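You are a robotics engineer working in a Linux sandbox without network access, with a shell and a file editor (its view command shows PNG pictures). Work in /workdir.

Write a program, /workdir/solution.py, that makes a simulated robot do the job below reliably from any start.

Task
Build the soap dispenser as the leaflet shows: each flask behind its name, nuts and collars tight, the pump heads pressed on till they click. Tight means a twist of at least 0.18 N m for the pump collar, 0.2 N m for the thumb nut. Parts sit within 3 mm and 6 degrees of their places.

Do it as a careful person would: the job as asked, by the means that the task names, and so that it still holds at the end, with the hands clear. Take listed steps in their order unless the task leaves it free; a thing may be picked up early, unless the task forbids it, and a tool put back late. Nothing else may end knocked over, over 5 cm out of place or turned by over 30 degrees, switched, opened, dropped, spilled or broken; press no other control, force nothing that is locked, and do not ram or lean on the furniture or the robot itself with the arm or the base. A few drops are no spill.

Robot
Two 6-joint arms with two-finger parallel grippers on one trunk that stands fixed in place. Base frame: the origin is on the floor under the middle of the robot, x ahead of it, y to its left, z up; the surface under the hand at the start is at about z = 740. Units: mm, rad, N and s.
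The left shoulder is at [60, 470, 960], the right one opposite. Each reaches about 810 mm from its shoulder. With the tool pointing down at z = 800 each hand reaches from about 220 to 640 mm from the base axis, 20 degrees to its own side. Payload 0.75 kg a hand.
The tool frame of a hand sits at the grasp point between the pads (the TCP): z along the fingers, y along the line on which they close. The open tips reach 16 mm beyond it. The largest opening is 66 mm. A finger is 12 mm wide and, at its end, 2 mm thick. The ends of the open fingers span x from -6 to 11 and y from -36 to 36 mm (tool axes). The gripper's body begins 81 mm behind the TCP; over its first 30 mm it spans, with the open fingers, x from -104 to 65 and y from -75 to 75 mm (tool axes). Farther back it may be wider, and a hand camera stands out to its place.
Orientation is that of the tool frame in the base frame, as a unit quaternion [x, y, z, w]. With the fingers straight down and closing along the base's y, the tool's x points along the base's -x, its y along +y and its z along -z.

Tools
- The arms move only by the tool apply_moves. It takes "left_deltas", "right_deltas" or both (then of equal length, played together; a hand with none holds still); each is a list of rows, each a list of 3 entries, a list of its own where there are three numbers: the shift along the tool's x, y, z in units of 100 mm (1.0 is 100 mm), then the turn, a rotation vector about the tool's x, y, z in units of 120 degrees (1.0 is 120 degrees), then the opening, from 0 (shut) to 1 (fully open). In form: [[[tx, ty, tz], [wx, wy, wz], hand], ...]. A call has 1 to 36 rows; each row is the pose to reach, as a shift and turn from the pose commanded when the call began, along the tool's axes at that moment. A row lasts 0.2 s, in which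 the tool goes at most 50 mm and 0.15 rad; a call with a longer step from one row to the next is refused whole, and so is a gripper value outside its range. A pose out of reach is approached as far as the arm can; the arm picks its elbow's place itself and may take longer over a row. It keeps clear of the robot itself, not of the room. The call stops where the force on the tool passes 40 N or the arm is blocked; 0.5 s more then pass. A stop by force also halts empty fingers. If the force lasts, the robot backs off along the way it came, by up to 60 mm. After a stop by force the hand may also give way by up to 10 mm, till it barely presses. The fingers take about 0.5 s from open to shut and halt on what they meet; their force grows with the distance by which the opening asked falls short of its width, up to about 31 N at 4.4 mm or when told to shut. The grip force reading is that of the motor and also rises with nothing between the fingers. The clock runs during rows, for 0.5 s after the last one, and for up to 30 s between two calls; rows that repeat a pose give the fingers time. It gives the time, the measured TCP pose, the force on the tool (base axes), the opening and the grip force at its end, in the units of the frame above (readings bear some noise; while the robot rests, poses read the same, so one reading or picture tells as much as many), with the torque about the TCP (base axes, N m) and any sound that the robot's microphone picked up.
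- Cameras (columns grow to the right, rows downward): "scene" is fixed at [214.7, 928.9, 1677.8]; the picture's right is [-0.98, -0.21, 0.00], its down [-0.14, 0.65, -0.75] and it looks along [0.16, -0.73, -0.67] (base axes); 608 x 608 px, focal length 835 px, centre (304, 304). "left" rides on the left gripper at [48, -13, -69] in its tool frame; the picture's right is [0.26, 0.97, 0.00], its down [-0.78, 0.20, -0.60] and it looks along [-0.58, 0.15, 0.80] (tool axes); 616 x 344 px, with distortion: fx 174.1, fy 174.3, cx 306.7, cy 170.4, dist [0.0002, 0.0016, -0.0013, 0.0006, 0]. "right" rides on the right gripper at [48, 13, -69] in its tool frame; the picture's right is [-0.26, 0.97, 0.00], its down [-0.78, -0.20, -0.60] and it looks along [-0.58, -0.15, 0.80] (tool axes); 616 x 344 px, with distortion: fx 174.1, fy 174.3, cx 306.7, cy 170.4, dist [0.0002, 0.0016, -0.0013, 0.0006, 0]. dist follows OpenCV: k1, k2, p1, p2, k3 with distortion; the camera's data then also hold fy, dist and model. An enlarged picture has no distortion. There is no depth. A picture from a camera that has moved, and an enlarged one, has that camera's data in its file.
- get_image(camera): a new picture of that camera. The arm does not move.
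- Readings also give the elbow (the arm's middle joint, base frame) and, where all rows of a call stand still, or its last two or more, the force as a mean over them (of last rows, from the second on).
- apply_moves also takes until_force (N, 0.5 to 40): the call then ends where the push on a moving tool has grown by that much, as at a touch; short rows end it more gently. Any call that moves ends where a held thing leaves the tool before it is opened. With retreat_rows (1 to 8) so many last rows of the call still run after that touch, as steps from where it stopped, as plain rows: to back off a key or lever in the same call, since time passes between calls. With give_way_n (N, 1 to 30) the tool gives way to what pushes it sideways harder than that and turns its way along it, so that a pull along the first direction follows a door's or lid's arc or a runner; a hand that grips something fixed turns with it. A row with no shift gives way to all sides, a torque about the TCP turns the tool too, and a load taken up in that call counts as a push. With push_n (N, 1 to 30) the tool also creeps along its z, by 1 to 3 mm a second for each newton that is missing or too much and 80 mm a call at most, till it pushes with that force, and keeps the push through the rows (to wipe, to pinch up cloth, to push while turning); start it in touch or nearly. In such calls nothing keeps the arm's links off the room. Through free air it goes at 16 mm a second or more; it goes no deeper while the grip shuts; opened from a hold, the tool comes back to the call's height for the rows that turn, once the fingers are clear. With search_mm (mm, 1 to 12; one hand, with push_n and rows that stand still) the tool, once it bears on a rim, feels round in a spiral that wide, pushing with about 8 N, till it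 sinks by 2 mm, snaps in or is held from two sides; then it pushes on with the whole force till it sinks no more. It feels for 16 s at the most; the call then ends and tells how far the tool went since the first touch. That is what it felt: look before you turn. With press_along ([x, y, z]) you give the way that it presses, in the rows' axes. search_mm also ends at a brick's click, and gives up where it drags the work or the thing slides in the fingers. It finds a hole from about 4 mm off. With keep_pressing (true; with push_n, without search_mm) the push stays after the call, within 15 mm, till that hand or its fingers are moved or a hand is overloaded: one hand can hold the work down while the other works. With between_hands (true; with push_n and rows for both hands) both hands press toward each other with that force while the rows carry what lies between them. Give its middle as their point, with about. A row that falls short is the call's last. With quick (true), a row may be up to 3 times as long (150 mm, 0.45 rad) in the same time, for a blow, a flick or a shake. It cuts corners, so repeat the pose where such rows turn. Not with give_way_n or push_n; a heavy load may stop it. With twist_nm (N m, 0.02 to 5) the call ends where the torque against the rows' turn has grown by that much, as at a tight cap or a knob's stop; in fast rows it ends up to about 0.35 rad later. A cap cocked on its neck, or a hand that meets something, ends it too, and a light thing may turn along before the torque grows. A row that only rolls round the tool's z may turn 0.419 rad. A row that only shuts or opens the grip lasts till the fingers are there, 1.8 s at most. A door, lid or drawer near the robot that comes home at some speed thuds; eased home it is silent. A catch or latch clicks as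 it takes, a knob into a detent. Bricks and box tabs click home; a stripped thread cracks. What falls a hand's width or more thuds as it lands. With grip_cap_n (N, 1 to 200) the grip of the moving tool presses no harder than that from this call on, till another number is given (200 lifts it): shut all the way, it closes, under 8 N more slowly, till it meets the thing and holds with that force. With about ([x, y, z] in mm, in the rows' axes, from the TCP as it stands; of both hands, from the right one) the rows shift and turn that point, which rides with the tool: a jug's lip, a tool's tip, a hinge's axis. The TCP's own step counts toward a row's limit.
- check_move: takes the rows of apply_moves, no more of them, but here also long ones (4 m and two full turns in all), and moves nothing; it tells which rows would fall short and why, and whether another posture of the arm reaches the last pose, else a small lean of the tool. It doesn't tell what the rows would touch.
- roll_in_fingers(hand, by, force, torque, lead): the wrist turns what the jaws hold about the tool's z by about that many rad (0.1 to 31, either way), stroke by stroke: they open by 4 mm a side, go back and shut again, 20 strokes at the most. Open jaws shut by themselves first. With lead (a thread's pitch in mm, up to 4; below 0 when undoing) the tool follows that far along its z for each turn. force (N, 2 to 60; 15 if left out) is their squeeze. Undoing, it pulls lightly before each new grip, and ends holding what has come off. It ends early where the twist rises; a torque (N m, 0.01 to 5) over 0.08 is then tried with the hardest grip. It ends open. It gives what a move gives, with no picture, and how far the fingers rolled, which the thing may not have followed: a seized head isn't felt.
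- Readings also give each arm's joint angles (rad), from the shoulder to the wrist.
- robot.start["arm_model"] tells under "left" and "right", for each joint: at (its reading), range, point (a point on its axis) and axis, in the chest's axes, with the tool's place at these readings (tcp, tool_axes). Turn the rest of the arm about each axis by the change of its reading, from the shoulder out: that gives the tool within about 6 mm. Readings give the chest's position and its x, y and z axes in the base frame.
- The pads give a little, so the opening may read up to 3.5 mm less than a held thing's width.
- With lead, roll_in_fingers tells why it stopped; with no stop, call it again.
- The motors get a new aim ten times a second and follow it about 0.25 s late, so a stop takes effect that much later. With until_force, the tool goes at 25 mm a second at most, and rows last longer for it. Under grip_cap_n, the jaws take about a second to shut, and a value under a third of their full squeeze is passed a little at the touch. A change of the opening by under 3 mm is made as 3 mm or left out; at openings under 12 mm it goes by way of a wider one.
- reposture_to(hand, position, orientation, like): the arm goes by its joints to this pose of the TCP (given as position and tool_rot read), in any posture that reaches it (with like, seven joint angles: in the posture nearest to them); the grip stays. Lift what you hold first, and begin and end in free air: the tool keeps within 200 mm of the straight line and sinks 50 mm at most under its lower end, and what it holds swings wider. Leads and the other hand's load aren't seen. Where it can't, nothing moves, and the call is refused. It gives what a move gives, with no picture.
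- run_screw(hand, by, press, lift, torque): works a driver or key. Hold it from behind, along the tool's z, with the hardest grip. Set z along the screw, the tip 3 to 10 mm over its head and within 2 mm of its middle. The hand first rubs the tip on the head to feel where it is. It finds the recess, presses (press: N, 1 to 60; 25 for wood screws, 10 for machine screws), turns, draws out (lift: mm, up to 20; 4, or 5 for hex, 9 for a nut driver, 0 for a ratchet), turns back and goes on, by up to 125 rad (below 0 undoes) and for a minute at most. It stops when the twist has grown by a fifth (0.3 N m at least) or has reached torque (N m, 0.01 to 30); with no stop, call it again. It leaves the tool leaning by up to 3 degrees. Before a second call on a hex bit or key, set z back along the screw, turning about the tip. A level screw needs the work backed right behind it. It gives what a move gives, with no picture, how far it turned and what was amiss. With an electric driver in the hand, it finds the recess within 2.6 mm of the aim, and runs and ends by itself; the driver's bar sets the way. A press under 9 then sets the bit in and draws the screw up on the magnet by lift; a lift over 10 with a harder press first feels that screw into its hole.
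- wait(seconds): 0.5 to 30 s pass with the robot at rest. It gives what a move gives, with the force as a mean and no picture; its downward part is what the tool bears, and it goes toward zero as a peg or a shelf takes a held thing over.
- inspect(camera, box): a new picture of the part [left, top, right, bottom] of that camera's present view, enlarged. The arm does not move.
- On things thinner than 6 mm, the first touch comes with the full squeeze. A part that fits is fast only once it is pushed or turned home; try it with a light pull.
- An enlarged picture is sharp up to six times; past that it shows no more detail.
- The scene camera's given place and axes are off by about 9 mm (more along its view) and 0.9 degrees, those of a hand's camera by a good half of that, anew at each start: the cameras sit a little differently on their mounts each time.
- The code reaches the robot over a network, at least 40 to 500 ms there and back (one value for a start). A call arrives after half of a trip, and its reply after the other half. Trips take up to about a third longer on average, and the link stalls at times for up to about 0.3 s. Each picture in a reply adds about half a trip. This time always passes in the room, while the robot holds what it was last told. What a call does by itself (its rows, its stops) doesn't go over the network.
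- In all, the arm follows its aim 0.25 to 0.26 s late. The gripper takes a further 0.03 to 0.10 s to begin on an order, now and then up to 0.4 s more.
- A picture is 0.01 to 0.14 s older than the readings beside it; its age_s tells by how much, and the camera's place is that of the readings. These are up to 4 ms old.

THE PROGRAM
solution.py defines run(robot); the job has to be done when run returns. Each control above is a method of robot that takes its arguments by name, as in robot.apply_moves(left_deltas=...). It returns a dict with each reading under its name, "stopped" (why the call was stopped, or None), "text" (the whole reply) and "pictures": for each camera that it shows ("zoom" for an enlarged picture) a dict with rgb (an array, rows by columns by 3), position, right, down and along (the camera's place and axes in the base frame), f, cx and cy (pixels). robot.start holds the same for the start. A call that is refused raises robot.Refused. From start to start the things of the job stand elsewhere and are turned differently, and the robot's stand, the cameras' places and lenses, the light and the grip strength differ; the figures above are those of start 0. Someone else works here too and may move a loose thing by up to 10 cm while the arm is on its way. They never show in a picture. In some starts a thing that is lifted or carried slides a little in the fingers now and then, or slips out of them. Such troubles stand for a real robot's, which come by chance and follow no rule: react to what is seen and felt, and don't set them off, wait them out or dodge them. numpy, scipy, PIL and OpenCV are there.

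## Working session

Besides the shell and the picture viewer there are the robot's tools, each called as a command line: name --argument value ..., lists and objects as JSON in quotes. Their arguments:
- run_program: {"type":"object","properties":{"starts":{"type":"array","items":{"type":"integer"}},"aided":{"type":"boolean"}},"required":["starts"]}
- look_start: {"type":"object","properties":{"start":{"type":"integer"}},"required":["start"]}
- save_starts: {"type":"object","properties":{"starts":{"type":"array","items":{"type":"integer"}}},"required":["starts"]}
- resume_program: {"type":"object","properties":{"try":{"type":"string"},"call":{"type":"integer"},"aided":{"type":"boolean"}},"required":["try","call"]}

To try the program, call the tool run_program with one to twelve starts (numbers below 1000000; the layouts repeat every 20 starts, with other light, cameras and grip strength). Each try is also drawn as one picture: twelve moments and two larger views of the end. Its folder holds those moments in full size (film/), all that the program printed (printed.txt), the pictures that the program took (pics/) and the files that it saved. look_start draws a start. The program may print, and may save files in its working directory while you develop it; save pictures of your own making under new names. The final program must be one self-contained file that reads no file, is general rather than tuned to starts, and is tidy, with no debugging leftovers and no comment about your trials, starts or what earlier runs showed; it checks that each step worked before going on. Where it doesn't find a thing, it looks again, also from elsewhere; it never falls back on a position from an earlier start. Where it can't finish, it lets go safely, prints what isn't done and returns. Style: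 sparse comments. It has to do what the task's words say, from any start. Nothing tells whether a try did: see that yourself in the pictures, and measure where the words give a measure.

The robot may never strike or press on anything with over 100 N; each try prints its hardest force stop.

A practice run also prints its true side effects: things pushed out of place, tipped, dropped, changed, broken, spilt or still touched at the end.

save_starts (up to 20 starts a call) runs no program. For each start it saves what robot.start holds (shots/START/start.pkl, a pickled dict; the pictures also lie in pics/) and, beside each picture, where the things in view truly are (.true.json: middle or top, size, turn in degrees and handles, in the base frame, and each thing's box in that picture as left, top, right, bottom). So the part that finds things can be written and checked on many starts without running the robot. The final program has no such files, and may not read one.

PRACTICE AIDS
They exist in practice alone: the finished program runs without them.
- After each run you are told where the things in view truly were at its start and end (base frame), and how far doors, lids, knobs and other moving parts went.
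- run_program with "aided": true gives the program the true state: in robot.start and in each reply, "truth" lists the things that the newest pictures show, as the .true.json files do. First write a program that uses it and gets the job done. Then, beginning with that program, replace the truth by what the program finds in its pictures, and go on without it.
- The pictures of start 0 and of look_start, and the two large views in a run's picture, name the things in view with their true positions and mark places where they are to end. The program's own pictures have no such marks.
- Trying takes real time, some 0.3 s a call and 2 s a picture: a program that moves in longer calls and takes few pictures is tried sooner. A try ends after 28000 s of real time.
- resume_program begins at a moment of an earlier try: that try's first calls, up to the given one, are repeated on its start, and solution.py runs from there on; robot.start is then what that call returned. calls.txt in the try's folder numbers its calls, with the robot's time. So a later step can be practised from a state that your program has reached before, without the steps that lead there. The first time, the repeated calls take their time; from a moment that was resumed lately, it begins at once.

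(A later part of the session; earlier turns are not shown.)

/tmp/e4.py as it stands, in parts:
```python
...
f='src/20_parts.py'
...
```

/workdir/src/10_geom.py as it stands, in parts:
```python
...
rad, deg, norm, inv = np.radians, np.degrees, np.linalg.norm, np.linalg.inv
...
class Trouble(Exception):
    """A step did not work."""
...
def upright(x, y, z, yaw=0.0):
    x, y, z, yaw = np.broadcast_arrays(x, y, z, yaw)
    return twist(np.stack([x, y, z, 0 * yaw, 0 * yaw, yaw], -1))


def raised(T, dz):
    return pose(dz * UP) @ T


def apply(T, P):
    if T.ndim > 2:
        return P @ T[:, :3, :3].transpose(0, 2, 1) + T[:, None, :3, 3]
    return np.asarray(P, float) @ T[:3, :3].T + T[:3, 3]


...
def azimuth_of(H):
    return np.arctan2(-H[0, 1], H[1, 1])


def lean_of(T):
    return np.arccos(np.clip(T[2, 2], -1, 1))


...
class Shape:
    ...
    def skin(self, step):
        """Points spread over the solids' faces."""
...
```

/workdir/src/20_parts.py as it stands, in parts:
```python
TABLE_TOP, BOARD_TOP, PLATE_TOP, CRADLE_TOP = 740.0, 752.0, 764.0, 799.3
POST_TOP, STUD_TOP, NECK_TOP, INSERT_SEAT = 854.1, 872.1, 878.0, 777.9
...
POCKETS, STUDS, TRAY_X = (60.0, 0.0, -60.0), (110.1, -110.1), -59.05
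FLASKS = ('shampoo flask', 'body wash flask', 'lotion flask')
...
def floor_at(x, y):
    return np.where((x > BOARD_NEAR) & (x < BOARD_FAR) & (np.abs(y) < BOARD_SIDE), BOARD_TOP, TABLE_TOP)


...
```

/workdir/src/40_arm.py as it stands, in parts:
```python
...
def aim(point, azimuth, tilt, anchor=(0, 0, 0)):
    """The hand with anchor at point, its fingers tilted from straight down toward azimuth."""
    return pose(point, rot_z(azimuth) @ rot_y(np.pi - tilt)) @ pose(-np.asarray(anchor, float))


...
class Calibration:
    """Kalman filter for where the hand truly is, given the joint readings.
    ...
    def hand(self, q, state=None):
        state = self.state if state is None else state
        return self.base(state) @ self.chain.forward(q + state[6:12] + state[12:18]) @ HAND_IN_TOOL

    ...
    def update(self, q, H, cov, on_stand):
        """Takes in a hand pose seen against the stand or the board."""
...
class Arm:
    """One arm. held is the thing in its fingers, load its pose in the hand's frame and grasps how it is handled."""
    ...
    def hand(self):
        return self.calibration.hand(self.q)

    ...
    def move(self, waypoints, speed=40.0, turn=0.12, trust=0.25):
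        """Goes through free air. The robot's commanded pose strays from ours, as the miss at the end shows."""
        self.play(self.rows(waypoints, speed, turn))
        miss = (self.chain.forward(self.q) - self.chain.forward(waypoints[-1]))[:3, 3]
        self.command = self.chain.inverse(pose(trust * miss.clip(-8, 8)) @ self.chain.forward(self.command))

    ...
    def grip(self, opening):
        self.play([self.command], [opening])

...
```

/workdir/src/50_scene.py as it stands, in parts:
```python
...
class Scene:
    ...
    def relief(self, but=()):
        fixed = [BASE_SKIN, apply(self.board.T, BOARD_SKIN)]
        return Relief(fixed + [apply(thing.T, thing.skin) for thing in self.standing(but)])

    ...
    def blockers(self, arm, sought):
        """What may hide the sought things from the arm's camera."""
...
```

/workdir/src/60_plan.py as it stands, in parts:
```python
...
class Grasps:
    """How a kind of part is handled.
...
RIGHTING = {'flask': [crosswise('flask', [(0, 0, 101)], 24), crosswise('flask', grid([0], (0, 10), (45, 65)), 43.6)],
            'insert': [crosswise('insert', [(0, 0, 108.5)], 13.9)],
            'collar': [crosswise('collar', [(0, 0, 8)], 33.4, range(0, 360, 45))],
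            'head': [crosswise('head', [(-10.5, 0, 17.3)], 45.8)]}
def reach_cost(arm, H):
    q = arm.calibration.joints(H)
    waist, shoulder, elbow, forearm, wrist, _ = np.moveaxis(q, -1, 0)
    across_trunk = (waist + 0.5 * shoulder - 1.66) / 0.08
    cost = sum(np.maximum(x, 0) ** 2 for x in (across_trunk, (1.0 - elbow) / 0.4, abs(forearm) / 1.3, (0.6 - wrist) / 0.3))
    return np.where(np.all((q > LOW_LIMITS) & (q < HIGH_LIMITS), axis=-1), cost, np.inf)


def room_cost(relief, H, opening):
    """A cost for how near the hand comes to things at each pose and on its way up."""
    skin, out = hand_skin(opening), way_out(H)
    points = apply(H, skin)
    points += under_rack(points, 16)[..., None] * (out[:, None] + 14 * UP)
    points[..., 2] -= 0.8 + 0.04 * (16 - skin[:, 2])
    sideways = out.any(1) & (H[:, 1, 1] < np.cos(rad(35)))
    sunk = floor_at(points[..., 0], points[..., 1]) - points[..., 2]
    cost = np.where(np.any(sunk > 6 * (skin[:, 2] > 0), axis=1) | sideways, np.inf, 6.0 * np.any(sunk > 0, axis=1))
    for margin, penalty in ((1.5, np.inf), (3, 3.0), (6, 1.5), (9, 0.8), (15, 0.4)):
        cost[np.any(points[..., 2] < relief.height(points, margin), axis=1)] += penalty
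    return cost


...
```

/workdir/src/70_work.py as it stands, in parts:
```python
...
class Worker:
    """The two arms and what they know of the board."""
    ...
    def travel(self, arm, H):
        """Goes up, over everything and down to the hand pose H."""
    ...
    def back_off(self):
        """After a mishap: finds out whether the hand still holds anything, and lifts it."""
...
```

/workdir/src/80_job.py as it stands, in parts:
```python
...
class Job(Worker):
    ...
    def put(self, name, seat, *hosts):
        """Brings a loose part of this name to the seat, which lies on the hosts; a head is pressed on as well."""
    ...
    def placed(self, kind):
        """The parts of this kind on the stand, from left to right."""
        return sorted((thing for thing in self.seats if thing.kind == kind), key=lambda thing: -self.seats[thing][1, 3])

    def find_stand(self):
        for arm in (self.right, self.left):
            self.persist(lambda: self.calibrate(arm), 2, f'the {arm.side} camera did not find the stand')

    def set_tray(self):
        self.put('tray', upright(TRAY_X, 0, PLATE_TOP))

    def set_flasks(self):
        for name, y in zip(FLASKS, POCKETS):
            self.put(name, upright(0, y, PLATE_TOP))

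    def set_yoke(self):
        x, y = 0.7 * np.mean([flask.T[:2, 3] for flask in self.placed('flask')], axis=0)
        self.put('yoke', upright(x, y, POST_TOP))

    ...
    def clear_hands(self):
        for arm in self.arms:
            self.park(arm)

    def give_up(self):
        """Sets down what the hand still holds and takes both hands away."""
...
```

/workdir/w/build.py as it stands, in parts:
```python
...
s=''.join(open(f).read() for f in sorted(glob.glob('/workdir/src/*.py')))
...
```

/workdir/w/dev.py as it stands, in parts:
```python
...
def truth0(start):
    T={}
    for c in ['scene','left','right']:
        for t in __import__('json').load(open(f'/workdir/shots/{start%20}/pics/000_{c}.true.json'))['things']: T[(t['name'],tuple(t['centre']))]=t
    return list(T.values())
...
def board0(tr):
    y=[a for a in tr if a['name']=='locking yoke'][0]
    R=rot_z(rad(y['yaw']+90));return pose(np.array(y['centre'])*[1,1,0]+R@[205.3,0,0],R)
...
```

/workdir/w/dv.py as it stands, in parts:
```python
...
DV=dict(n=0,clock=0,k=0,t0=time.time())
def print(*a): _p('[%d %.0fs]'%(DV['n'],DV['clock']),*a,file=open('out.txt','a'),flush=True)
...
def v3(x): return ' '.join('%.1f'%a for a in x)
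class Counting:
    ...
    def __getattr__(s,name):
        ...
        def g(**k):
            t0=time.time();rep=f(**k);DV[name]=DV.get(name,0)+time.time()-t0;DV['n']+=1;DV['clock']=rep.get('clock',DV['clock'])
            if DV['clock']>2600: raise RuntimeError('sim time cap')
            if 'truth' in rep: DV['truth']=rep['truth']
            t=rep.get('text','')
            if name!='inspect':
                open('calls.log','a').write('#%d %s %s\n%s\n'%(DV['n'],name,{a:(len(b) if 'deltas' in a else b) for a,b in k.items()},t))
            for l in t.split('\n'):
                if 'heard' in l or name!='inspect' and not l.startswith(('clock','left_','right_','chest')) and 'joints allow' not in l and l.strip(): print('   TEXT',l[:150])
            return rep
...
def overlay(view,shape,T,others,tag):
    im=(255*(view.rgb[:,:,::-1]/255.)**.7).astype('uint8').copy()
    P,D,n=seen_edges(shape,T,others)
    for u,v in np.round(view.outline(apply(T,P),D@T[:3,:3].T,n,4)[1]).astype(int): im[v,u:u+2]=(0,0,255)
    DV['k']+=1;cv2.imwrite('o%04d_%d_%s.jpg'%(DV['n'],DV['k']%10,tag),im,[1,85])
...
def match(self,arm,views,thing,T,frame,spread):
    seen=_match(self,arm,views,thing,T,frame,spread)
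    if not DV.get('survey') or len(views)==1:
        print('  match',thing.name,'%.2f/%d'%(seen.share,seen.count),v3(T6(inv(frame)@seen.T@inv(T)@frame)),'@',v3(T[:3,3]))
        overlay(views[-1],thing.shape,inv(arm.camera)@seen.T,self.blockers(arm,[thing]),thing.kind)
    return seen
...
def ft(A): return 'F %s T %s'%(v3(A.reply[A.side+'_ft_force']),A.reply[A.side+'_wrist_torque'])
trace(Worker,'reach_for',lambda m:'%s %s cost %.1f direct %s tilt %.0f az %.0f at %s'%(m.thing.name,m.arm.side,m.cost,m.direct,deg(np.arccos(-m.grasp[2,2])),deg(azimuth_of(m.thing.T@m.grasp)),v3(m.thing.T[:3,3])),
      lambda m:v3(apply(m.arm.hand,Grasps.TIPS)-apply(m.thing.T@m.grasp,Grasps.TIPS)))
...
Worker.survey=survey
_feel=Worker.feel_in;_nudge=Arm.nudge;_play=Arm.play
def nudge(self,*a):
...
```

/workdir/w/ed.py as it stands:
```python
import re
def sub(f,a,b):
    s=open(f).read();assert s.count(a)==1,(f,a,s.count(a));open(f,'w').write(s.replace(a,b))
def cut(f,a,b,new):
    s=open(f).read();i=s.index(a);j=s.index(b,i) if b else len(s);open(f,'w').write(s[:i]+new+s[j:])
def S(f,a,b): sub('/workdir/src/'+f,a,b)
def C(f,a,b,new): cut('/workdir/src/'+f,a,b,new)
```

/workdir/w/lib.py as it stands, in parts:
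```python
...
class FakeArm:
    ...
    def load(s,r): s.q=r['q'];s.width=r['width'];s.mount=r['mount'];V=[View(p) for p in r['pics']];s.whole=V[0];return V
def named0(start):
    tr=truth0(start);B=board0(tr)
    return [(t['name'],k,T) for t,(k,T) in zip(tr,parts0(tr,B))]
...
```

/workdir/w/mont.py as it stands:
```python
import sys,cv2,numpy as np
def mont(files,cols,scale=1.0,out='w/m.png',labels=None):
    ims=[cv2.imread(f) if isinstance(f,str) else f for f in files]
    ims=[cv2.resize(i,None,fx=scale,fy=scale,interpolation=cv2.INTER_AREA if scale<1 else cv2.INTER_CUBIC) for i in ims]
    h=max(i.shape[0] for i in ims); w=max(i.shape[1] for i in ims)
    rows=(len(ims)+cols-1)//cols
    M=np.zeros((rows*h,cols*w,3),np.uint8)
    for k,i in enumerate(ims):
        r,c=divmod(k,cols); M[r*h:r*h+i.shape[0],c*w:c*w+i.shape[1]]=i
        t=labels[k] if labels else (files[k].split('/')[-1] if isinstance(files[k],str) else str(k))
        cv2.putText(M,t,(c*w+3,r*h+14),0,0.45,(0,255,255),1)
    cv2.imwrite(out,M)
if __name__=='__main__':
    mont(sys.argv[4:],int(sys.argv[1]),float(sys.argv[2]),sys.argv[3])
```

```bash
cd /workdir; cat > /tmp/p3.py <<'EOF'
exec(open('/workdir/w/ed.py').read())
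S('60_plan.py',"""    sunk = floor_at(points[..., 0], points[..., 1]) - points[..., 2]
    cost = np.where(np.any(sunk > 6 * (skin[:, 2] > 0), axis=1) | sideways, np.inf, 6.0 * np.any(sunk > 0, axis=1))
""","""    tips = skin[:, 2] > -5
    sunk = np.where(tips, floor_at(points[..., 0], points[..., 1]), BOARD_TOP) - points[..., 2]
    cost = np.where(np.any(sunk > 6 * tips, axis=1) | sideways, np.inf, 6.0 * np.any(sunk > 0, axis=1))
""")
sub('/workdir/w/dv.py',"DV['clock']>2600","DV['clock']>DV.get('cap',3200)")
sub('/workdir/w/dv.py',"_feel=Worker.feel_in;","""_comb=Worker.comb
def comb(self,arm,thing,spot,*a):
    DV['quiet']=1
    try: r=_comb(self,arm,thing,spot,*a)
    finally: DV['quiet']=0
    print('comb',thing.name,arm.side,v3(spot),a[-1],' | '.join('%.2f/%d %s L%.0f'%(s.share,s.count,v3(apply(s.T,thing.middle)),deg(lean_of(s.T))) for s in r[:3]))
    if r: overlay(r[0].view,thing.shape,inv(arm.camera)@r[0].T,self.scene.blockers(arm,[thing]),'comb')
    return r
Worker.comb=comb
_feel=Worker.feel_in;""")
sub('/workdir/w/dv.py',"    if not DV.get('survey') or len(views)==1:","    if DV.get('quiet'): seen.view=views[-1];views[-1].fields={}\n    elif not DV.get('survey') or len(views)==1:")
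sub('/workdir/w/dv.py',"deg(np.arccos(-m.grasp[2,2]))","deg(np.arctan2(*-(m.thing.T@m.grasp)[2,[0,2]]))")
EOF
python3 /tmp/p3.py; cat > w/e9.py <<'EOF'
# deliberate drops inside the normal job, to practise recovery
RNG=np.random.default_rng(int(time.time()*1e6)%2**31)
DROP={};_set=Worker.set_down;DV['cap']=1700
def set_down(self,move,hosts=()):
    A,th=move.arm,move.thing
    if not DROP.get(th.name): return _set(self,move,hosts)
    mode=DROP.pop(th.name);keep=Arm.play;w=min(A.grasps.opening+6,66)
    if mode=='flip':
        H=A.hand;p=apply(H,Grasps.TIPS);self.travel(A,aim((p[0],p[1],880),0,rad(RNG.uniform(-55,-20)),Grasps.TIPS));A.grip(w)
    else:
        def play(self,path,openings=None,**k):
            n=min(int(RNG.integers(3,8)),len(path)-1);return keep(self,path[:n+1],[0]*(n-1)+[w]*2)
        Arm.play=play
        try: self.travel(A,raised(move.target,A.grasps.clear+14)@inv(A.load))
        finally: Arm.play=keep
    print('DROPPED TEXT',th.name,v3((A.hand@A.load)[:3,3]));raise Trouble('dropped')
Worker.set_down=set_down
def expA(W):
    DROP.update({FLASKS[RNG.integers(3)]:1,'yoke':1});W.find_stand();W.set_tray();W.set_flasks();W.set_yoke()
    DROP['insert']=1;f=W.placed('flask')[0];W.put('insert',upright(*f.T[:2,3],INSERT_SEAT),f)
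def expB(W):
    W.find_stand()
    for k,y in(('collar',130),('head',90),('collar',50),('head',0)):
        DROP[k]='flip'
        try: W.put(k,upright(-120,y,BOARD_TOP))
        except Trouble as t: print('STEP FAILED',k,t);W.back_off()
def main(W):
    try: (expA if EXP=='A' else expB)(W);W.clear_hands()
    except Trouble as t: print('STEP FAILED',t);W.give_up()
EOF
echo "EXP='A'" > w/xa.py; echo "EXP='B'" > w/xb.py; python3 w/build.py && timeout 500 python3 w/mock.py 3 2>&1 | tail -5; python3 w/build.py w/dv.py w/e9.py w/xa.py; cat w/ev.sh
```

```text
The soap dispenser is built.
sim 1203 s, cpu 30 s
#!/bin/bash
# events of a run
for d in runs/$1_start*; do echo "== $d"; grep -E "Trying again|STEP FAILED|Traceback|END|TEXT|sits -> False|feel [a-z]* False" $d/out.txt | grep -vE "heard: snap|torque grew|stops so far" | cut -c1-${2:-110} | head -${3:-30}; done
```

run_program --starts '[40,41,42,43,44,45,46,47]'

```text
start 40: the program ran to its end; ended at 784 s after 521 calls; force stops 0; side effects: none; picture: runs/027_start40/film.png
truly, at the start (base frame, mm): shampoo flask middle [415.0, 245.0, 809.0], turned -93.0 degrees; pump insert middle [525.0, -141.0, 821.0], turned -88.0 degrees; body wash flask middle [503.0, 299.0, 809.0], turned -87.0 degrees; pump insert middle [527.0, -196.0, 821.0], turned -88.0 degrees; lotion flask middle [400.0, 317.0, 809.0], turned -16.0 degrees; pump insert middle [529.0, -251.0, 821.0], turned -88.0 degrees; locking yoke middle [278.0, 40.0, 766.0], turned -88.0 degrees; drip tray middle [309.0, 281.0, 761.0], turned -88.0 degrees; pump collar middle [440.0, -134.0, 760.0], turned -88.0 degrees; pump head middle [359.0, -137.0, 763.0], turned -88.0 degrees; pump collar middle [442.0, -197.0, 760.0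], turned -88.0 degrees; pump head middle [361.0, -200.0, 763.0], turned -88.0 degrees; pump collar middle [444.0, -260.0, 760.0], turned -88.0 degrees; pump head middle [364.0, -263.0, 763.0], turned -88.0 degrees; thumb nut middle [286.0, -160.0, 758.0], turned -88.0 degrees; thumb nut middle [288.0, -230.0, 758.0], turned -88.0 degrees
truly, at the end (base frame, mm): shampoo flask middle [481.0, 108.0, 821.0], turned -88.0 degrees; pump insert middle [620.0, -23.0, 748.0], turned -11.0 degrees; body wash flask middle [482.0, 48.0, 821.0], turned -88.0 degrees; pump insert middle [481.0, 108.0, 843.0], turned 6.0 degrees; lotion flask middle [485.0, -13.0, 821.0], turned 93.0 degrees; pump insert middle [529.0, -251.0, 821.0], turned -88.0 degrees; locking yoke middle [484.0, 47.0, 857.0], turned 92.0 degrees; drip tray middle [423.0, 45.0, 773.0], turned -88.0 degrees; pump collar middle [440.0, -134.0, 760.0], turned -88.0 degrees; pump head middle [359.0, -137.0, 763.0], turned -88.0 degrees; pump collar middle [442.0, -197.0, 760.0], turned -88.0 degrees; pump head middle [361.0, -200.0, 763.0], turned -88.0 degrees; pump collar middle [445.0, -260.0, 760.0], turned -88.0 degrees; pump head middle [364.0, -263.0, 763.0], turned -88.0 degrees; thumb nut middle [286.0, -160.0, 758.0], turned -88.0 degrees; thumb nut middle [288.0, -230.0, 758.0], turned -88.0 degrees

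start 41: the program ran to its end; ended at 928 s after 736 calls; force stops 0; side effects: none; picture: runs/027_start41/film.png
truly, at the start (base frame, mm): shampoo flask middle [497.0, 306.0, 809.0], turned -96.0 degrees; pump insert middle [584.0, -85.0, 821.0], turned -91.0 degrees; body wash flask middle [588.0, 355.0, 809.0], turned -90.0 degrees; pump insert middle [583.0, -140.0, 821.0], turned -91.0 degrees; lotion flask middle [499.0, 396.0, 809.0], turned -84.0 degrees; pump insert middle [582.0, -195.0, 821.0], turned -91.0 degrees; locking yoke middle [348.0, 109.0, 766.0], turned -91.0 degrees; drip tray middle [365.0, 331.0, 761.0], turned 44.0 degrees; pump collar middle [499.0, -74.0, 760.0], turned -91.0 degrees; pump head middle [419.0, -72.0, 763.0], turned -91.0 degrees; pump collar middle [498.0, -137.0, 760.0], turned -91.0 degrees; pump head middle [417.0, -135.0, 763.0], turned -91.0 degrees; pump collar middle [497.0, -200.0, 760.0], turned -91.0 degrees; pump head middle [416.0, -198.0, 763.0], turned -91.0 degrees; thumb nut middle [324.0, -86.0, 758.0], turned -178.0 degrees; thumb nut middle [342.0, -160.0, 758.0], turned -91.0 degrees
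truly, at the end (base frame, mm): shampoo flask middle [555.0, 165.0, 821.0], turned -1.0 degrees; pump insert middle [584.0, -86.0, 821.0], turned -91.0 degrees; body wash flask middle [554.0, 105.0, 821.0], turned -91.0 degrees; pump insert middle [583.0, -141.0, 821.0], turned -86.0 degrees; lotion flask middle [551.0, 46.0, 821.0], turned 89.0 degrees; pump insert middle [555.0, 165.0, 843.0], turned -133.0 degrees; locking yoke middle [553.0, 105.0, 857.0], turned -91.0 degrees; drip tray middle [493.0, 107.0, 773.0], turned 89.0 degrees; pump collar middle [499.0, -74.0, 760.0], turned -91.0 degrees; pump head middle [419.0, -72.0, 763.0], turned -91.0 degrees; pump collar middle [498.0, -137.0, 760.0], turned -91.0 degrees; pump head middle [417.0, -135.0, 763.0], turned -91.0 degrees; pump collar middle [497.0, -200.0, 760.0], turned -91.0 degrees; pump head middle [416.0, -198.0, 763.0], turned -91.0 degrees; thumb nut middle [324.0, -86.0, 758.0], turned -178.0 degrees; thumb nut middle [343.0, -161.0, 758.0], turned -91.0 degrees

start 42: the program ran to its end; ended at 835 s after 840 calls; force stops 0; side effects: none; picture: runs/027_start42/film.png
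truly, at the start (base frame, mm): shampoo flask middle [496.0, 226.0, 809.0], turned -97.0 degrees; pump insert middle [574.0, -168.0, 821.0], turned -92.0 degrees; body wash flask middle [588.0, 272.0, 809.0], turned -91.0 degrees; pump insert middle [572.0, -223.0, 821.0], turned -92.0 degrees; lotion flask middle [500.0, 316.0, 809.0], turned -85.0 degrees; pump insert middle [569.0, -278.0, 821.0], turned -92.0 degrees; locking yoke middle [342.0, 32.0, 766.0], turned -92.0 degrees; drip tray middle [393.0, 270.0, 761.0], turned -92.0 degrees; pump collar middle [489.0, -154.0, 760.0], turned -92.0 degrees; pump head middle [409.0, -151.0, 763.0], turned -92.0 degrees; pump collar middle [487.0, -217.0, 760.0], turned -92.0 degrees; pump head middle [406.0, -214.0, 763.0], turned -92.0 degrees; pump collar middle [472.0, -277.0, 760.0], turned -13.0 degrees; pump head middle [403.0, -277.0, 763.0], turned -92.0 degrees; thumb nut middle [334.0, -167.0, 758.0], turned -92.0 degrees; thumb nut middle [333.0, -256.0, 758.0], turned 45.0 degrees
truly, at the end (base frame, mm): shampoo flask middle [550.0, 83.0, 821.0], turned 177.0 degrees; pump insert middle [574.0, -168.0, 821.0], turned -92.0 degrees; body wash flask middle [547.0, 23.0, 821.0], turned -4.0 degrees; pump insert middle [572.0, -223.0, 821.0], turned -92.0 degrees; lotion flask middle [544.0, -36.0, 821.0], turned 177.0 degrees; pump insert middle [569.0, -278.0, 821.0], turned -92.0 degrees; locking yoke middle [376.0, 13.0, 763.0], turned -92.0 degrees; drip tray middle [488.0, 27.0, 773.0], turned -92.0 degrees; pump collar middle [489.0, -154.0, 760.0], turned -92.0 degrees; pump head middle [409.0, -151.0, 763.0], turned -92.0 degrees; pump collar middle [487.0, -217.0, 760.0], turned -92.0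 degrees; pump head middle [406.0, -214.0, 763.0], turned -92.0 degrees; pump collar middle [472.0, -277.0, 760.0], turned -13.0 degrees; pump head middle [403.0, -277.0, 763.0], turned -92.0 degrees; thumb nut middle [334.0, -167.0, 758.0], turned -92.0 degrees; thumb nut middle [333.0, -256.0, 758.0], turned 45.0 degrees

start 43: the program ran to its end; ended at 744 s after 578 calls; force stops 0; side effects: none; picture: runs/027_start43/film.png
truly, at the start (base frame, mm): shampoo flask middle [492.0, 290.0, 809.0], turned -54.0 degrees; pump insert middle [571.0, -89.0, 821.0], turned -89.0 degrees; body wash flask middle [562.0, 351.0, 809.0], turned -88.0 degrees; pump insert middle [572.0, -144.0, 821.0], turned -89.0 degrees; lotion flask middle [465.0, 371.0, 809.0], turned 136.0 degrees; pump insert middle [572.0, -199.0, 821.0], turned -89.0 degrees; locking yoke middle [329.0, 98.0, 766.0], turned -89.0 degrees; drip tray middle [328.0, 323.0, 761.0], turned -53.0 degrees; pump collar middle [490.0, -68.0, 760.0], turned 23.0 degrees; pump head middle [419.0, -80.0, 763.0], turned -62.0 degrees; pump collar middle [487.0, -143.0, 760.0], turned -89.0 degrees; pump head middle [429.0, -142.0, 763.0], turned -157.0 degrees; pump collar middle [487.0, -206.0, 760.0], turned -89.0 degrees; pump head middle [427.0, -218.0, 763.0], turned -26.0 degrees; thumb nut middle [339.0, -93.0, 758.0], turned 34.0 degrees; thumb nut middle [351.0, -167.0, 758.0], turned -175.0 degrees
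truly, at the end (base frame, mm): shampoo flask middle [534.0, 160.0, 821.0], turned -179.0 degrees; pump insert middle [618.0, 25.0, 757.0], turned 124.0 degrees; body wash flask middle [534.0, 100.0, 821.0], turned -89.0 degrees; pump insert middle [534.0, 160.0, 843.0], turned -30.0 degrees; lotion flask middle [534.0, 41.0, 821.0], turned 1.0 degrees; pump insert middle [572.0, -199.0, 821.0], turned -89.0 degrees; locking yoke middle [533.0, 100.0, 857.0], turned 91.0 degrees; drip tray middle [474.0, 101.0, 773.0], turned 91.0 degrees; pump collar middle [490.0, -68.0, 760.0], turned 23.0 degrees; pump head middle [419.0, -80.0, 763.0], turned -62.0 degrees; pump collar middle [486.0, -143.0, 760.0], turned -89.0 degrees; pump head middle [429.0, -142.0, 763.0], turned -157.0 degrees; pump collar middle [487.0, -206.0, 760.0], turned -89.0 degrees; pump head middle [427.0, -218.0, 763.0], turned -26.0 degrees; thumb nut middle [339.0, -92.0, 758.0], turned 34.0 degrees; thumb nut middle [351.0, -167.0, 758.0], turned -175.0 degrees

start 44: the program ran to its end; ended at 811 s after 589 calls; force stops 0; side effects: none; picture: runs/027_start44/film.png
truly, at the start (base frame, mm): shampoo flask middle [457.0, 222.0, 809.0], turned -92.0 degrees; pump insert middle [571.0, -163.0, 821.0], turned -87.0 degrees; body wash flask middle [544.0, 276.0, 809.0], turned -86.0 degrees; pump insert middle [574.0, -218.0, 821.0], turned -87.0 degrees; lotion flask middle [465.0, 301.0, 809.0], turned 12.0 degrees; pump insert middle [577.0, -273.0, 821.0], turned -87.0 degrees; locking yoke middle [322.0, 15.0, 766.0], turned -87.0 degrees; drip tray middle [374.0, 204.0, 761.0], turned 92.0 degrees; pump collar middle [486.0, -157.0, 760.0], turned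 -87.0 degrees; pump head middle [405.0, -161.0, 763.0], turned -87.0 degrees; pump collar middle [471.0, -217.0, 760.0], turned -26.0 degrees; pump head middle [408.0, -224.0, 763.0], turned -87.0 degrees; pump collar middle [492.0, -283.0, 760.0], turned -87.0 degrees; pump head middle [411.0, -287.0, 763.0], turned -87.0 degrees; thumb nut middle [332.0, -185.0, 758.0], turned -87.0 degrees; thumb nut middle [335.0, -255.0, 758.0], turned -87.0 degrees
truly, at the end (base frame, mm): shampoo flask middle [524.0, 85.0, 821.0], turned 3.0 degrees; pump insert middle [571.0, -163.0, 821.0], turned -87.0 degrees; body wash flask middle [527.0, 24.0, 821.0], turned -177.0 degrees; pump insert middle [524.0, 85.0, 843.0], turned -127.0 degrees; lotion flask middle [529.0, -35.0, 821.0], turned 93.0 degrees; pump insert middle [624.0, -125.0, 748.0], turned -174.0 degrees; locking yoke middle [528.0, 24.0, 857.0], turned -87.0 degrees; drip tray middle [468.0, 22.0, 773.0], turned -87.0 degrees; pump collar middle [486.0, -157.0, 760.0], turned -87.0 degrees; pump head middle [405.0, -161.0, 763.0], turned -87.0 degrees; pump collar middle [471.0, -217.0, 760.0], turned -26.0 degrees; pump head middle [408.0, -224.0, 763.0], turned -87.0 degrees; pump collar middle [492.0, -283.0, 760.0], turned -87.0 degrees; pump head middle [411.0, -287.0, 763.0], turned -87.0 degrees; thumb nut middle [332.0, -185.0, 758.0], turned -87.0 degrees; thumb nut middle [335.0, -255.0, 758.0], turned -87.0 degrees

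start 45: the program ran to its end; ended at 245 s after 235 calls; force stops 0; side effects: none; picture: runs/027_start45/film.png
truly, at the start (base frame, mm): shampoo flask middle [526.0, 183.0, 809.0], turned -100.0 degrees; pump insert middle [590.0, -213.0, 821.0], turned -95.0 degrees; body wash flask middle [620.0, 226.0, 809.0], turned -94.0 degrees; pump insert middle [585.0, -268.0, 821.0], turned -95.0 degrees; lotion flask middle [549.0, 282.0, 809.0], turned -118.0 degrees; pump insert middle [581.0, -323.0, 821.0], turned -95.0 degrees; locking yoke middle [366.0, -5.0, 766.0], turned -95.0 degrees; drip tray middle [425.0, 231.0, 761.0], turned -95.0 degrees; pump collar middle [506.0, -197.0, 760.0], turned -95.0 degrees; pump head middle [425.0, -190.0, 763.0], turned -95.0 degrees; pump collar middle [501.0, -259.0, 760.0], turned -95.0 degrees; pump head middle [420.0, -253.0, 763.0], turned -95.0 degrees; pump collar middle [496.0, -322.0, 760.0], turned -95.0 degrees; pump head middle [415.0, -316.0, 763.0], turned -95.0 degrees; thumb nut middle [369.0, -195.0, 758.0], turned 92.0 degrees; thumb nut middle [355.0, -271.0, 758.0], turned -99.0 degrees
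truly, at the end (base frame, mm): shampoo flask middle [574.0, 38.0, 821.0], turned 175.0 degrees; pump insert middle [590.0, -213.0, 821.0], turned -95.0 degrees; body wash flask middle [568.0, 148.0, 775.0], turned -133.0 degrees; pump insert middle [585.0, -268.0, 821.0], turned -95.0 degrees; lotion flask middle [549.0, 282.0, 809.0], turned -118.0 degrees; pump insert middle [581.0, -323.0, 821.0], turned -95.0 degrees; locking yoke middle [366.0, -5.0, 766.0], turned -95.0 degrees; drip tray middle [510.0, -17.0, 773.0], turned 85.0 degrees; pump collar middle [506.0, -197.0, 760.0], turned -95.0 degrees; pump head middle [425.0, -190.0, 763.0], turned -95.0 degrees; pump collar middle [501.0, -259.0, 760.0], turned -95.0 degrees; pump head middle [420.0, -253.0, 763.0], turned -95.0 degrees; pump collar middle [496.0, -322.0, 760.0], turned -95.0 degrees; pump head middle [415.0, -316.0, 763.0], turned -95.0 degrees; thumb nut middle [369.0, -195.0, 758.0], turned 92.0 degrees; thumb nut middle [355.0, -271.0, 758.0], turned -99.0 degrees

start 46: the program ran to its end; ended at 929 s after 540 calls; force stops 0; side effects: none; picture: runs/027_start46/film.png
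truly, at the start (base frame, mm): shampoo flask middle [463.0, 190.0, 809.0], turned -66.0 degrees; pump insert middle [513.0, -197.0, 821.0], turned -96.0 degrees; body wash flask middle [557.0, 241.0, 809.0], turned -95.0 degrees; pump insert middle [507.0, -251.0, 821.0], turned -96.0 degrees; lotion flask middle [472.0, 291.0, 809.0], turned -89.0 degrees; pump insert middle [501.0, -306.0, 821.0], turned -96.0 degrees; locking yoke middle [296.0, 19.0, 766.0], turned -96.0 degrees; drip tray middle [380.0, 228.0, 761.0], turned -94.0 degrees; pump collar middle [430.0, -177.0, 760.0], turned -96.0 degrees; pump head middle [367.0, -172.0, 763.0], turned -75.0 degrees; pump collar middle [423.0, -240.0, 760.0], turned -96.0 degrees; pump head middle [342.0, -231.0, 763.0], turned -96.0 degrees; pump collar middle [415.0, -303.0, 760.0], turned -96.0 degrees; pump head middle [335.0, -294.0, 763.0], turned -96.0 degrees; thumb nut middle [267.0, -194.0, 758.0], turned -93.0 degrees; thumb nut middle [265.0, -249.0, 758.0], turned -96.0 degrees
truly, at the end (base frame, mm): shampoo flask middle [507.0, 56.0, 821.0], turned 174.0 degrees; pump insert middle [513.0, -197.0, 821.0], turned -96.0 degrees; body wash flask middle [499.0, -4.0, 821.0], turned 174.0 degrees; pump insert middle [507.0, -251.0, 821.0], turned -96.0 degrees; lotion flask middle [493.0, -64.0, 821.0], turned 83.0 degrees; pump insert middle [507.0, 56.0, 843.0], turned -136.0 degrees; locking yoke middle [499.0, -4.0, 857.0], turned -96.0 degrees; drip tray middle [441.0, 3.0, 773.0], turned -96.0 degrees; pump collar middle [430.0, -177.0, 760.0], turned -96.0 degrees; pump head middle [367.0, -172.0, 763.0], turned -75.0 degrees; pump collar middle [423.0, -240.0, 760.0], turned -96.0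 degrees; pump head middle [342.0, -231.0, 763.0], turned -96.0 degrees; pump collar middle [416.0, -303.0, 760.0], turned -96.0 degrees; pump head middle [335.0, -294.0, 763.0], turned -96.0 degrees; thumb nut middle [267.0, -194.0, 758.0], turned -93.0 degrees; thumb nut middle [266.0, -249.0, 758.0], turned -96.0 degrees

start 47: the program ran to its end; ended at 922 s after 738 calls; force stops 0; side effects: none; picture: runs/027_start47/film.png
truly, at the start (base frame, mm): shampoo flask middle [484.0, 226.0, 809.0], turned 19.0 degrees; pump insert middle [607.0, -146.0, 821.0], turned -89.0 degrees; body wash flask middle [591.0, 294.0, 809.0], turned -88.0 degrees; pump insert middle [609.0, -201.0, 821.0], turned -89.0 degrees; lotion flask middle [500.0, 331.0, 809.0], turned -82.0 degrees; pump insert middle [610.0, -256.0, 821.0], turned -89.0 degrees; locking yoke middle [362.0, 38.0, 766.0], turned -89.0 degrees; drip tray middle [340.0, 270.0, 761.0], turned -112.0 degrees; pump collar middle [522.0, -138.0, 760.0], turned -89.0 degrees; pump head middle [427.0, -144.0, 763.0], turned -161.0 degrees; pump collar middle [524.0, -201.0, 760.0], turned -89.0 degrees; pump head middle [443.0, -203.0, 763.0], turned -89.0 degrees; pump collar middle [512.0, -273.0, 760.0], turned 141.0 degrees; pump head middle [445.0, -266.0, 763.0], turned -89.0 degrees; thumb nut middle [353.0, -172.0, 758.0], turned -81.0 degrees; thumb nut middle [370.0, -232.0, 758.0], turned -89.0 degrees
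truly, at the end (base frame, mm): shampoo flask middle [566.0, 102.0, 821.0], turned -89.0 degrees; body wash flask middle [567.0, 43.0, 821.0], turned -88.0 degrees; pump insert middle [566.0, 102.0, 843.0], turned -21.0 degrees; lotion flask middle [569.0, -17.0, 821.0], turned -179.0 degrees; pump insert middle [610.0, -256.0, 821.0], turned -89.0 degrees; locking yoke middle [568.0, 42.0, 857.0], turned -88.0 degrees; drip tray middle [508.0, 42.0, 773.0], turned -88.0 degrees; pump collar middle [522.0, -138.0, 760.0], turned -89.0 degrees; pump head middle [427.0, -144.0, 763.0], turned -161.0 degrees; pump collar middle [524.0, -201.0, 760.0], turned -89.0 degrees; pump head middle [443.0, -203.0, 763.0], turned -89.0 degrees; pump collar middle [512.0, -273.0, 760.0], turned 141.0 degrees; pump head middle [445.0, -266.0, 763.0], turned -89.0 degrees; thumb nut middle [353.0, -172.0, 758.0], turned -81.0 degrees; thumb nut middle [370.0, -232.0, 758.0], turned -89.0 degrees
```

```bash
cd /workdir; for s in 40 41 42 43 44 45 46 47; do echo "== $s"; grep -E "DROPPED|Trying again|STEP FAILED|Traceback|END|direct False|sits -> False|feel [a-z]* False|comb.* 22 |TEXT" runs/027_start$s/out.txt | grep -vE "again: dropped|stops so far" | sed -e 's/ flask//; s/ TEXT//; s/direct False//; s/\.[0-9] / /g; s/^\[[0-9]* /[/' | cut -c1-84 | uniq -f1 | head -19; done
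```

```text
== 40
[115s]    heard: thud
[115s] DROPPED shampoo -58 180 925.8
[136s] comb shampoo left -69 129 784 22 0.86/311 -70 129 785 L76 | 0.86/311 -70 130 
[136s] reach_for shampoo left cost 4  tilt 23 az 91 at -70 181 772.4
[356s]    heard: thud
[356s] DROPPED yoke -200 -3 953.0
[389s] comb yoke right -203 -0 762 22 0.99/631 -203 -1 766 L0 | 0.99/623 -203 -1 766
[492s]    heard: thud
[492s] DROPPED insert 22 -98 909.4
[784s] END real 1418 moves 738 pics 325
== 41
[136s]    heard: thud
[136s] DROPPED body wash 29 184 916.1
[153s] comb body wash left -17 200 775 22 0.75/284 -25 179 769 L90 | 0.69/257 -16 19
[153s] reach_for body wash left cost 10  tilt 38 az 46 at 11 218 769.5
[178s] Trying again: the body wash is not where it was
[256s] comb body wash left -27 186 781 22 0.76/287 -28 186 781 L90 | 0.74/298 -29 18
[256s] reach_for body wash left cost 10  tilt -38 az -134 at 8 224 781.3
[277s] Trying again: the fingers missed the body wash
[279s] reach_for body wash left cost 10  tilt -38 az -134 at 8 224 782.4
[282s] Trying again: the body wash is not where it was
[341s] comb body wash left -11 171 773 22 0.92/324 -12 171 774 L90 | 0.69/245 -25 15
[341s] reach_for body wash left cost 5  tilt 53 az 45 at 24 209 774.2
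[506s]    heard: thud
[506s] DROPPED yoke -170 -19 1005.7
[539s] comb yoke right -185 -19 763 22 0.99/614 -185 -18 763 L19 | 0.99/596 -185 -18
[602s] reach_for insert right cost 4  tilt 52 az 90 at 35 -245 755.6
[620s]    heard: thud
[620s] DROPPED insert 18 -163 915.7
[832s] reach_for insert right cost 4  tilt 52 az 90 at 35 -300 755.6
== 42
[134s]    heard: thud
[134s] DROPPED body wash 21 205 912.3
[149s] comb body wash left -30 184 780 22 0.73/292 -31 183 770 L89 | 0.72/272 -29 18
[149s] reach_for body wash left cost 6  tilt 52 az 45 at 5 220 769.9
[162s] Trying again: the body wash is not where it was
[227s] comb body wash left -31 186 775 22 0.74/282 -24 190 771 L89 | 0.68/256 -20 20
[227s] reach_for body wash left cost 7  tilt 51 az 45 at 13 227 770.6
[240s] Trying again: the body wash is not where it was
[294s] comb body wash left -30 185 781 22 0.75/299 -24 189 770 L89 | 0.74/299 -31 18
[294s] reach_for body wash left cost 6  tilt 51 az 45 at 13 226 768.7
[307s] Trying again: the body wash is not where it was
[360s] comb body wash left -30 184 781 22 0.74/282 -33 186 777 L88 | 0.68/300 -31 18
[360s] reach_for body wash left cost 6  tilt 51 az 45 at 4 223 776.2
[372s] Trying again: the body wash is not where it was
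[426s] comb body wash left -30 184 781 22 0.75/286 -21 188 774 L89 | 0.74/296 -30 18
[426s] reach_for body wash left cost 9  tilt -36 az -135 at 16 224 773.0
[443s] Trying again: the fingers missed the body wash
[445s] reach_for body wash left cost 10  tilt -39 az -135 at 14 230 782.8
[449s] Trying again: the body wash is not where it was
== 43
[137s]   feel False |-0 0 45 f2|-1 0 39 f1|-3 0 35 f2|-0 -0 35 f3|1 -1 34 f3|2 -2 34
[172s]    heard: thud
[172s] DROPPED body wash 29 185 920.7
[186s] comb body wash left -26 181 764 22 0.72/273 -34 185 778 L90 | 0.71/268 -33 18
[186s] reach_for body wash left cost 7  tilt -37 az -134 at 2 223 778.4
[340s]    heard: thud
[340s] DROPPED yoke -195 -11 988.0
[370s] comb yoke right -205 0 762 22 0.99/595 -204 2 766 L0 | 0.99/598 -204 2 766 L0
[436s] reach_for insert right cost 3  tilt 44 az 10 at 35 -189 755.6
[451s]    heard: thud, thud
[451s] DROPPED insert 7 -80 903.8
[656s] reach_for insert right cost 3  tilt 44 az -20 at 35 -244 755.6
[744s] END real 1526 moves 877 pics 267
== 44
[148s]    heard: thud
[148s] DROPPED body wash 33 137 904.1
[164s] comb body wash left -57 174 773 22 1.00/348 -58 175 775 L89 | 0.99/346 -58 17
[164s] reach_for body wash left cost 4  tilt 52 az 61 at -32 221 774.5
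[333s]    heard: thud
[333s] DROPPED yoke -117 -21 902.9
[364s] comb yoke right -194 -6 760 22 0.99/664 -192 -7 766 L0 | 0.98/657 -192 -7 766
[426s]   feel yoke False |1 1 35 f2|2 1 29 f2|2 1 28 f2|2 1 25 f2|2 1 23 f3|2 0 23 f
[470s]   feel yoke False |0 0 31 f2|1 0 29 f1|1 1 26 f2|1 1 25 f2|1 1 23 f2|2 1 23 f
[547s]    heard: thud
[547s] DROPPED insert 32 -158 915.2
[810s] END real 1809 moves 1157 pics 287
== 45
[33s] reach_for tray left cost 4  tilt 20 az 90 at -166 247 752.0
[176s] DROPPED body wash 22 247 912.4
[190s] comb body wash left -13 171 774 22 0.94/335 -17 172 769 L88 | 0.93/330 -17 17
[190s] Trying again: no hand can take the body wash
[238s] STEP FAILED the body wash did not go into its place
[244s] END real 397 moves 273 pics 63
== 46
[254s]    heard: thud
[254s] DROPPED lotion 4 236 926.0
[280s] comb lotion left 14 178 773 22 0.92/311 14 179 775 L89 | 0.91/309 14 179 775 
[280s] reach_for lotion left cost 7  tilt 9 az -81 at 6 232 774.1
[340s] sits -> False lotion 1 0 1 -0 -0 0.0
[340s] reach_for lotion left cost 4  tilt 52 az 89 at -138 182 773.9
[485s] DROPPED yoke -178 3 892.2
[517s] comb yoke right -202 -6 760 22 0.99/637 -202 -7 766 L0 | 0.99/632 -202 -7 766
[607s]    heard: thud
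[607s] DROPPED insert 42 -261 929.6
[929s] END real 1678 moves 852 pics 390
== 47
[47s] Trying again: the tray is not where it was
[161s]    heard: thud
[161s] DROPPED body wash 13 186 924.0
[177s] comb body wash left -33 162 778 22 0.73/292 -29 156 772 L90 | 0.73/278 -19 17
[177s] reach_for body wash left cost 7  tilt 37 az 41 at 10 190 772.4
[190s] Trying again: the body wash is not where it was
[261s] comb body wash left -33 163 778 22 0.74/304 -30 155 773 L87 | 0.67/290 -30 15
[261s] reach_for body wash left cost 7  tilt 34 az 40 at 11 188 770.3
[274s] Trying again: the body wash is not where it was
[333s] comb body wash left -33 163 778 22 0.81/316 -33 160 775 L89 | 0.73/294 -30 15
[333s] reach_for body wash left cost 5  tilt 37 az 40 at 7 194 775.2
[489s] DROPPED yoke -168 -13 886.8
[522s] comb yoke right -209 4 766 22 1.00/641 -208 4 767 L0 | 1.00/632 -208 4 767 L0
[582s] reach_for insert right cost 4  tilt 52 az -20 at 35 -190 755.6
[600s]    heard: thud
[600s] DROPPED insert 10 -95 915.3
[819s] reach_for insert right cost 4  tilt 52 az -30 at 35 -245 755.6
[922s] END real 1664 moves 766 pics 419
```

```bash
cd /workdir; f=""; for s in 42 47 41; do n=$(grep -E "comb.* 22 " runs/027_start$s/out.txt | head -1 | sed 's/^\[\([0-9]*\) .*/\1/'); f="$f $(ls runs/027_start$s/o$(printf %04d $n)_*comb.jpg)"; done; n=$(grep -E "comb.* 22 " runs/027_start45/out.txt | head -1 | sed 's/^\[\([0-9]*\) .*/\1/'); python3 w/mont.py 2 0.8 /tmp/m.png $f runs/027_start45/o$(printf %04d $n)_*comb.jpg; grep -h "comb body" runs/027_start42/out.txt | head -4 | cut -c1-170; grep -h "comb insert" runs/027_start4[0346]/out.txt | grep " L" | cut -c1-150 | head
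```

```text
[149 139s] comb body wash flask left -20.0 245.0 790.0 200 0.85/365 -30.0 184.5 780.8 L90 | 0.82/353 -30.8 184.5 781.8 L90 | 0.79/352 -27.9 181.6 775.0 L88
[160 149s] comb body wash flask left -30.0 184.5 780.8 22 0.73/292 -31.8 183.3 770.7 L89 | 0.72/272 -29.6 181.4 774.1 L88 | 0.66/250 -21.2 195.3 772.5 L98
[247 217s] comb body wash flask left -20.0 245.0 790.0 200 0.79/345 -31.6 186.3 775.0 L90 | 0.74/343 -26.9 180.9 767.5 L88 | 0.73/256 -12.0 205.9 774.9 L90
[258 227s] comb body wash flask left -31.6 186.3 775.0 22 0.74/282 -24.6 190.2 771.7 L89 | 0.68/256 -20.5 200.1 779.1 L88 | 0.66/248 -20.8 199.3 778.5 L90
```

View /tmp/m.png

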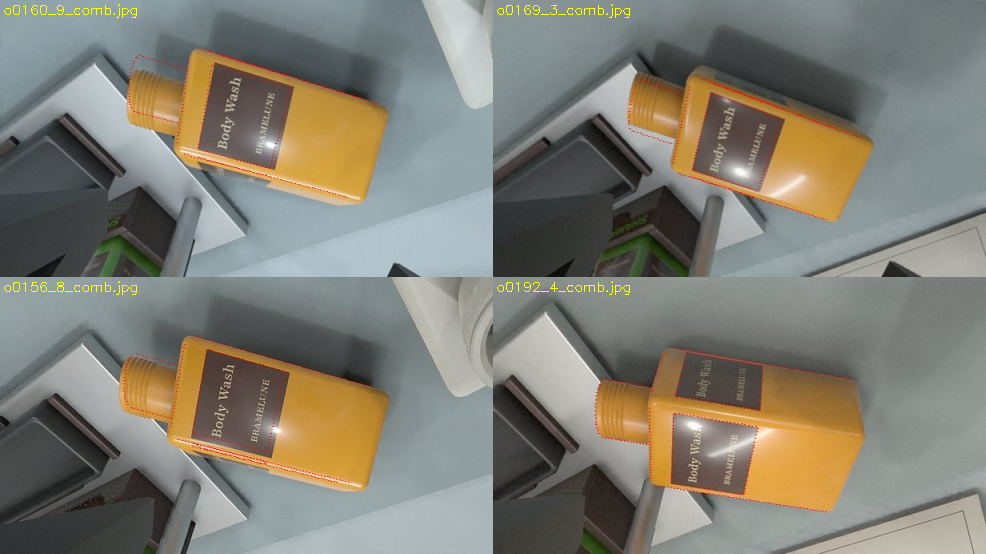

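```bash
cd /workdir; for d in runs/02[1345]_start* runs/018_start*; do grep -hE "put .*====|Trying again.*stopped" $d/out.txt | grep -B1 "Trying again" | grep -v "^--" | sed 's/^\[[0-9]* //; s/Trying again: the //' | cut -c1-22 | tr '\n' ' ' | sed "s|^\(.\)|${d#runs/} \1|" | cut -c1-110; done | grep .; cat > /tmp/r3.py <<'EOF'
exec(open('/workdir/w/lib.py').read())
st=pickle.load(open('/workdir/runs/027_start45/ck_set_tray.pkl','rb'));S=Scene()
for t,d in zip(S.things,st['things']): t.__dict__.update(d)
arms=[FakeArm('left'),FakeArm('right')]
for a,d in zip(arms,st['arms']): a.calibration.__dict__.update(d['cal'])
S.things[1].T=upright(0,60,764);S.things[1].placed=True;th=S.things[2];print(S.things[3].T[:3,3])
th.T=upright(-17,172,752,rad(-38))@th.lies[1];print(th.T[:3,2],apply(th.T,th.top))
for but in([th],[th,S.things[3]]):
  R=S.relief(but)
  for g in RIGHTING['flask']:
    a=arms[0];H=th.T@np.vstack(g.poses);H=H[H[:,2,2]<-.4];rc=np.maximum(reach_cost(a,H),reach_cost(a,raised(H,g.clear)));rm=room_cost(R,H,g.opening)
    f=lambda m:sorted({(int(deg(azimuth_of(h))),int(deg(np.arctan2(-h[2,0],-h[2,2])))) for h in H[m]})
    print(g.width,'reach',f(np.isfinite(rc)),'room',f(np.isfinite(rm)))
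print(norm((apply(th.T,th.core)-S.things[3].T[:3,3])[:,:2],axis=1).min())
EOF
python3 /tmp/r3.py
```

```text
021_start57 834s] put insert 0.4 5 852s] right arm was st 873s] right arm was st 
021_start59 247s] put nut 0.0 110. 300s] left arm was sto 925s] put insert 0.5 5 941s] right arm was st 
023_start66 233s] put nut 0.0 110. 260s] left arm was sto 
023_start68 502s] put nut 0.0 -110 781s] right arm was st 
024_start77 104s] put shampoo flas 131s] left arm was sto 
024_start79 1209s] put insert 0.4  1231s] right arm was s 
024_start82 32s] put tray -59.0 0. 268s] left arm was sto 
025_start96 232s] put yoke -0.1 -0 270s] left arm was sto 
018_start43 1336s] put collar 0.8  1401s] right arm was s 
018_start45 942s] put insert -0.2  958s] right arm was st 
018_start47 31s] put tray -59.0 0. 52s] left arm was stop 
018_start48 822s] put insert 0.4 5 855s] right arm was st 872s] right arm was st 874s] right arm was st 878s] Traceback (most recent call last):
  File "/tmp/r3.py", line 2, in <module>
    st=pickle.load(open('/workdir/runs/027_start45/ck_set_tray.pkl','rb'));S=Scene()
                   ~~~~^^^^^^^^^^^^^^^^^^^^^^^^^^^^^^^^^^^^^^^^^^^^^^^^^^
FileNotFoundError: [Errno 2] No such file or directory: '/workdir/runs/027_start45/ck_set_tray.pkl'
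```

```bash
cd /workdir; python3 - <<'EOF'
s=open('/tmp/r3.py').read().split('\n')
s[1]="S=Scene();B=board0(truth0(5));S.things[0].T=upright(TRAY_X,0,764);S.things[3].T=[T for n,k,T in named0(5) if n=='lotion flask'][0]";s[2]='';s[4]="for a in arms: a.calibration=Calibration(a.chain,B)"
open('/tmp/r3.py','w').write('\n'.join(s))
EOF
python3 /tmp/r3.py; for d in 021_start57 021_start59 024_start79 018_start45 023_start66 024_start82; do grep -B1 -m1 "Trying again.*stopped" runs/$d/out.txt | cut -c1-130 | tail -1; done
```

```text
[-48.01 301.86 752.  ]
[-0.62 -0.79  0.  ] [-54.54 123.95 773.8 ]
24 reach [(-128, -22), (-128, -7), (52, 7), (52, 22)] room [(-128, 37), (-128, 52), (52, -37)]
43.6 reach [(-128, -22), (52, 22), (52, 37)] room [(-128, 7), (-128, 22), (-128, 37), (-128, 52), (52, -52), (52, -37), (52, -22), (52, -7), (52, 7)]
24 reach [(-128, -22), (-128, -7), (52, 7), (52, 22)] room [(-128, 37), (-128, 52), (52, -37)]
43.6 reach [(-128, -22), (52, 22), (52, 37)] room [(-128, 7), (-128, 22), (-128, 37), (-128, 52), (52, -52), (52, -37), (52, -22), (52, -7), (52, 7)]
104.56942078401299
[608 852s] Trying again: the right arm was stopped: stopped in row 4 (right hand): the held thing left the tool; the commanded pos
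[285 300s] Trying again: the left arm was stopped: stopped in row 5 (left hand): the held thing left the tool; the commanded pose 
[883 1231s] Trying again: the right arm was stopped: stopped in row 4 (right hand): the held thing left the tool; the commanded po
[730 958s] Trying again: the right arm was stopped: clock: 957.9
[265 260s] Trying again: the left arm was stopped: out of reach
[246 268s] Trying again: the left arm was stopped: stopped in row 6 (left hand): the held thing left the tool; the commanded pose 
```

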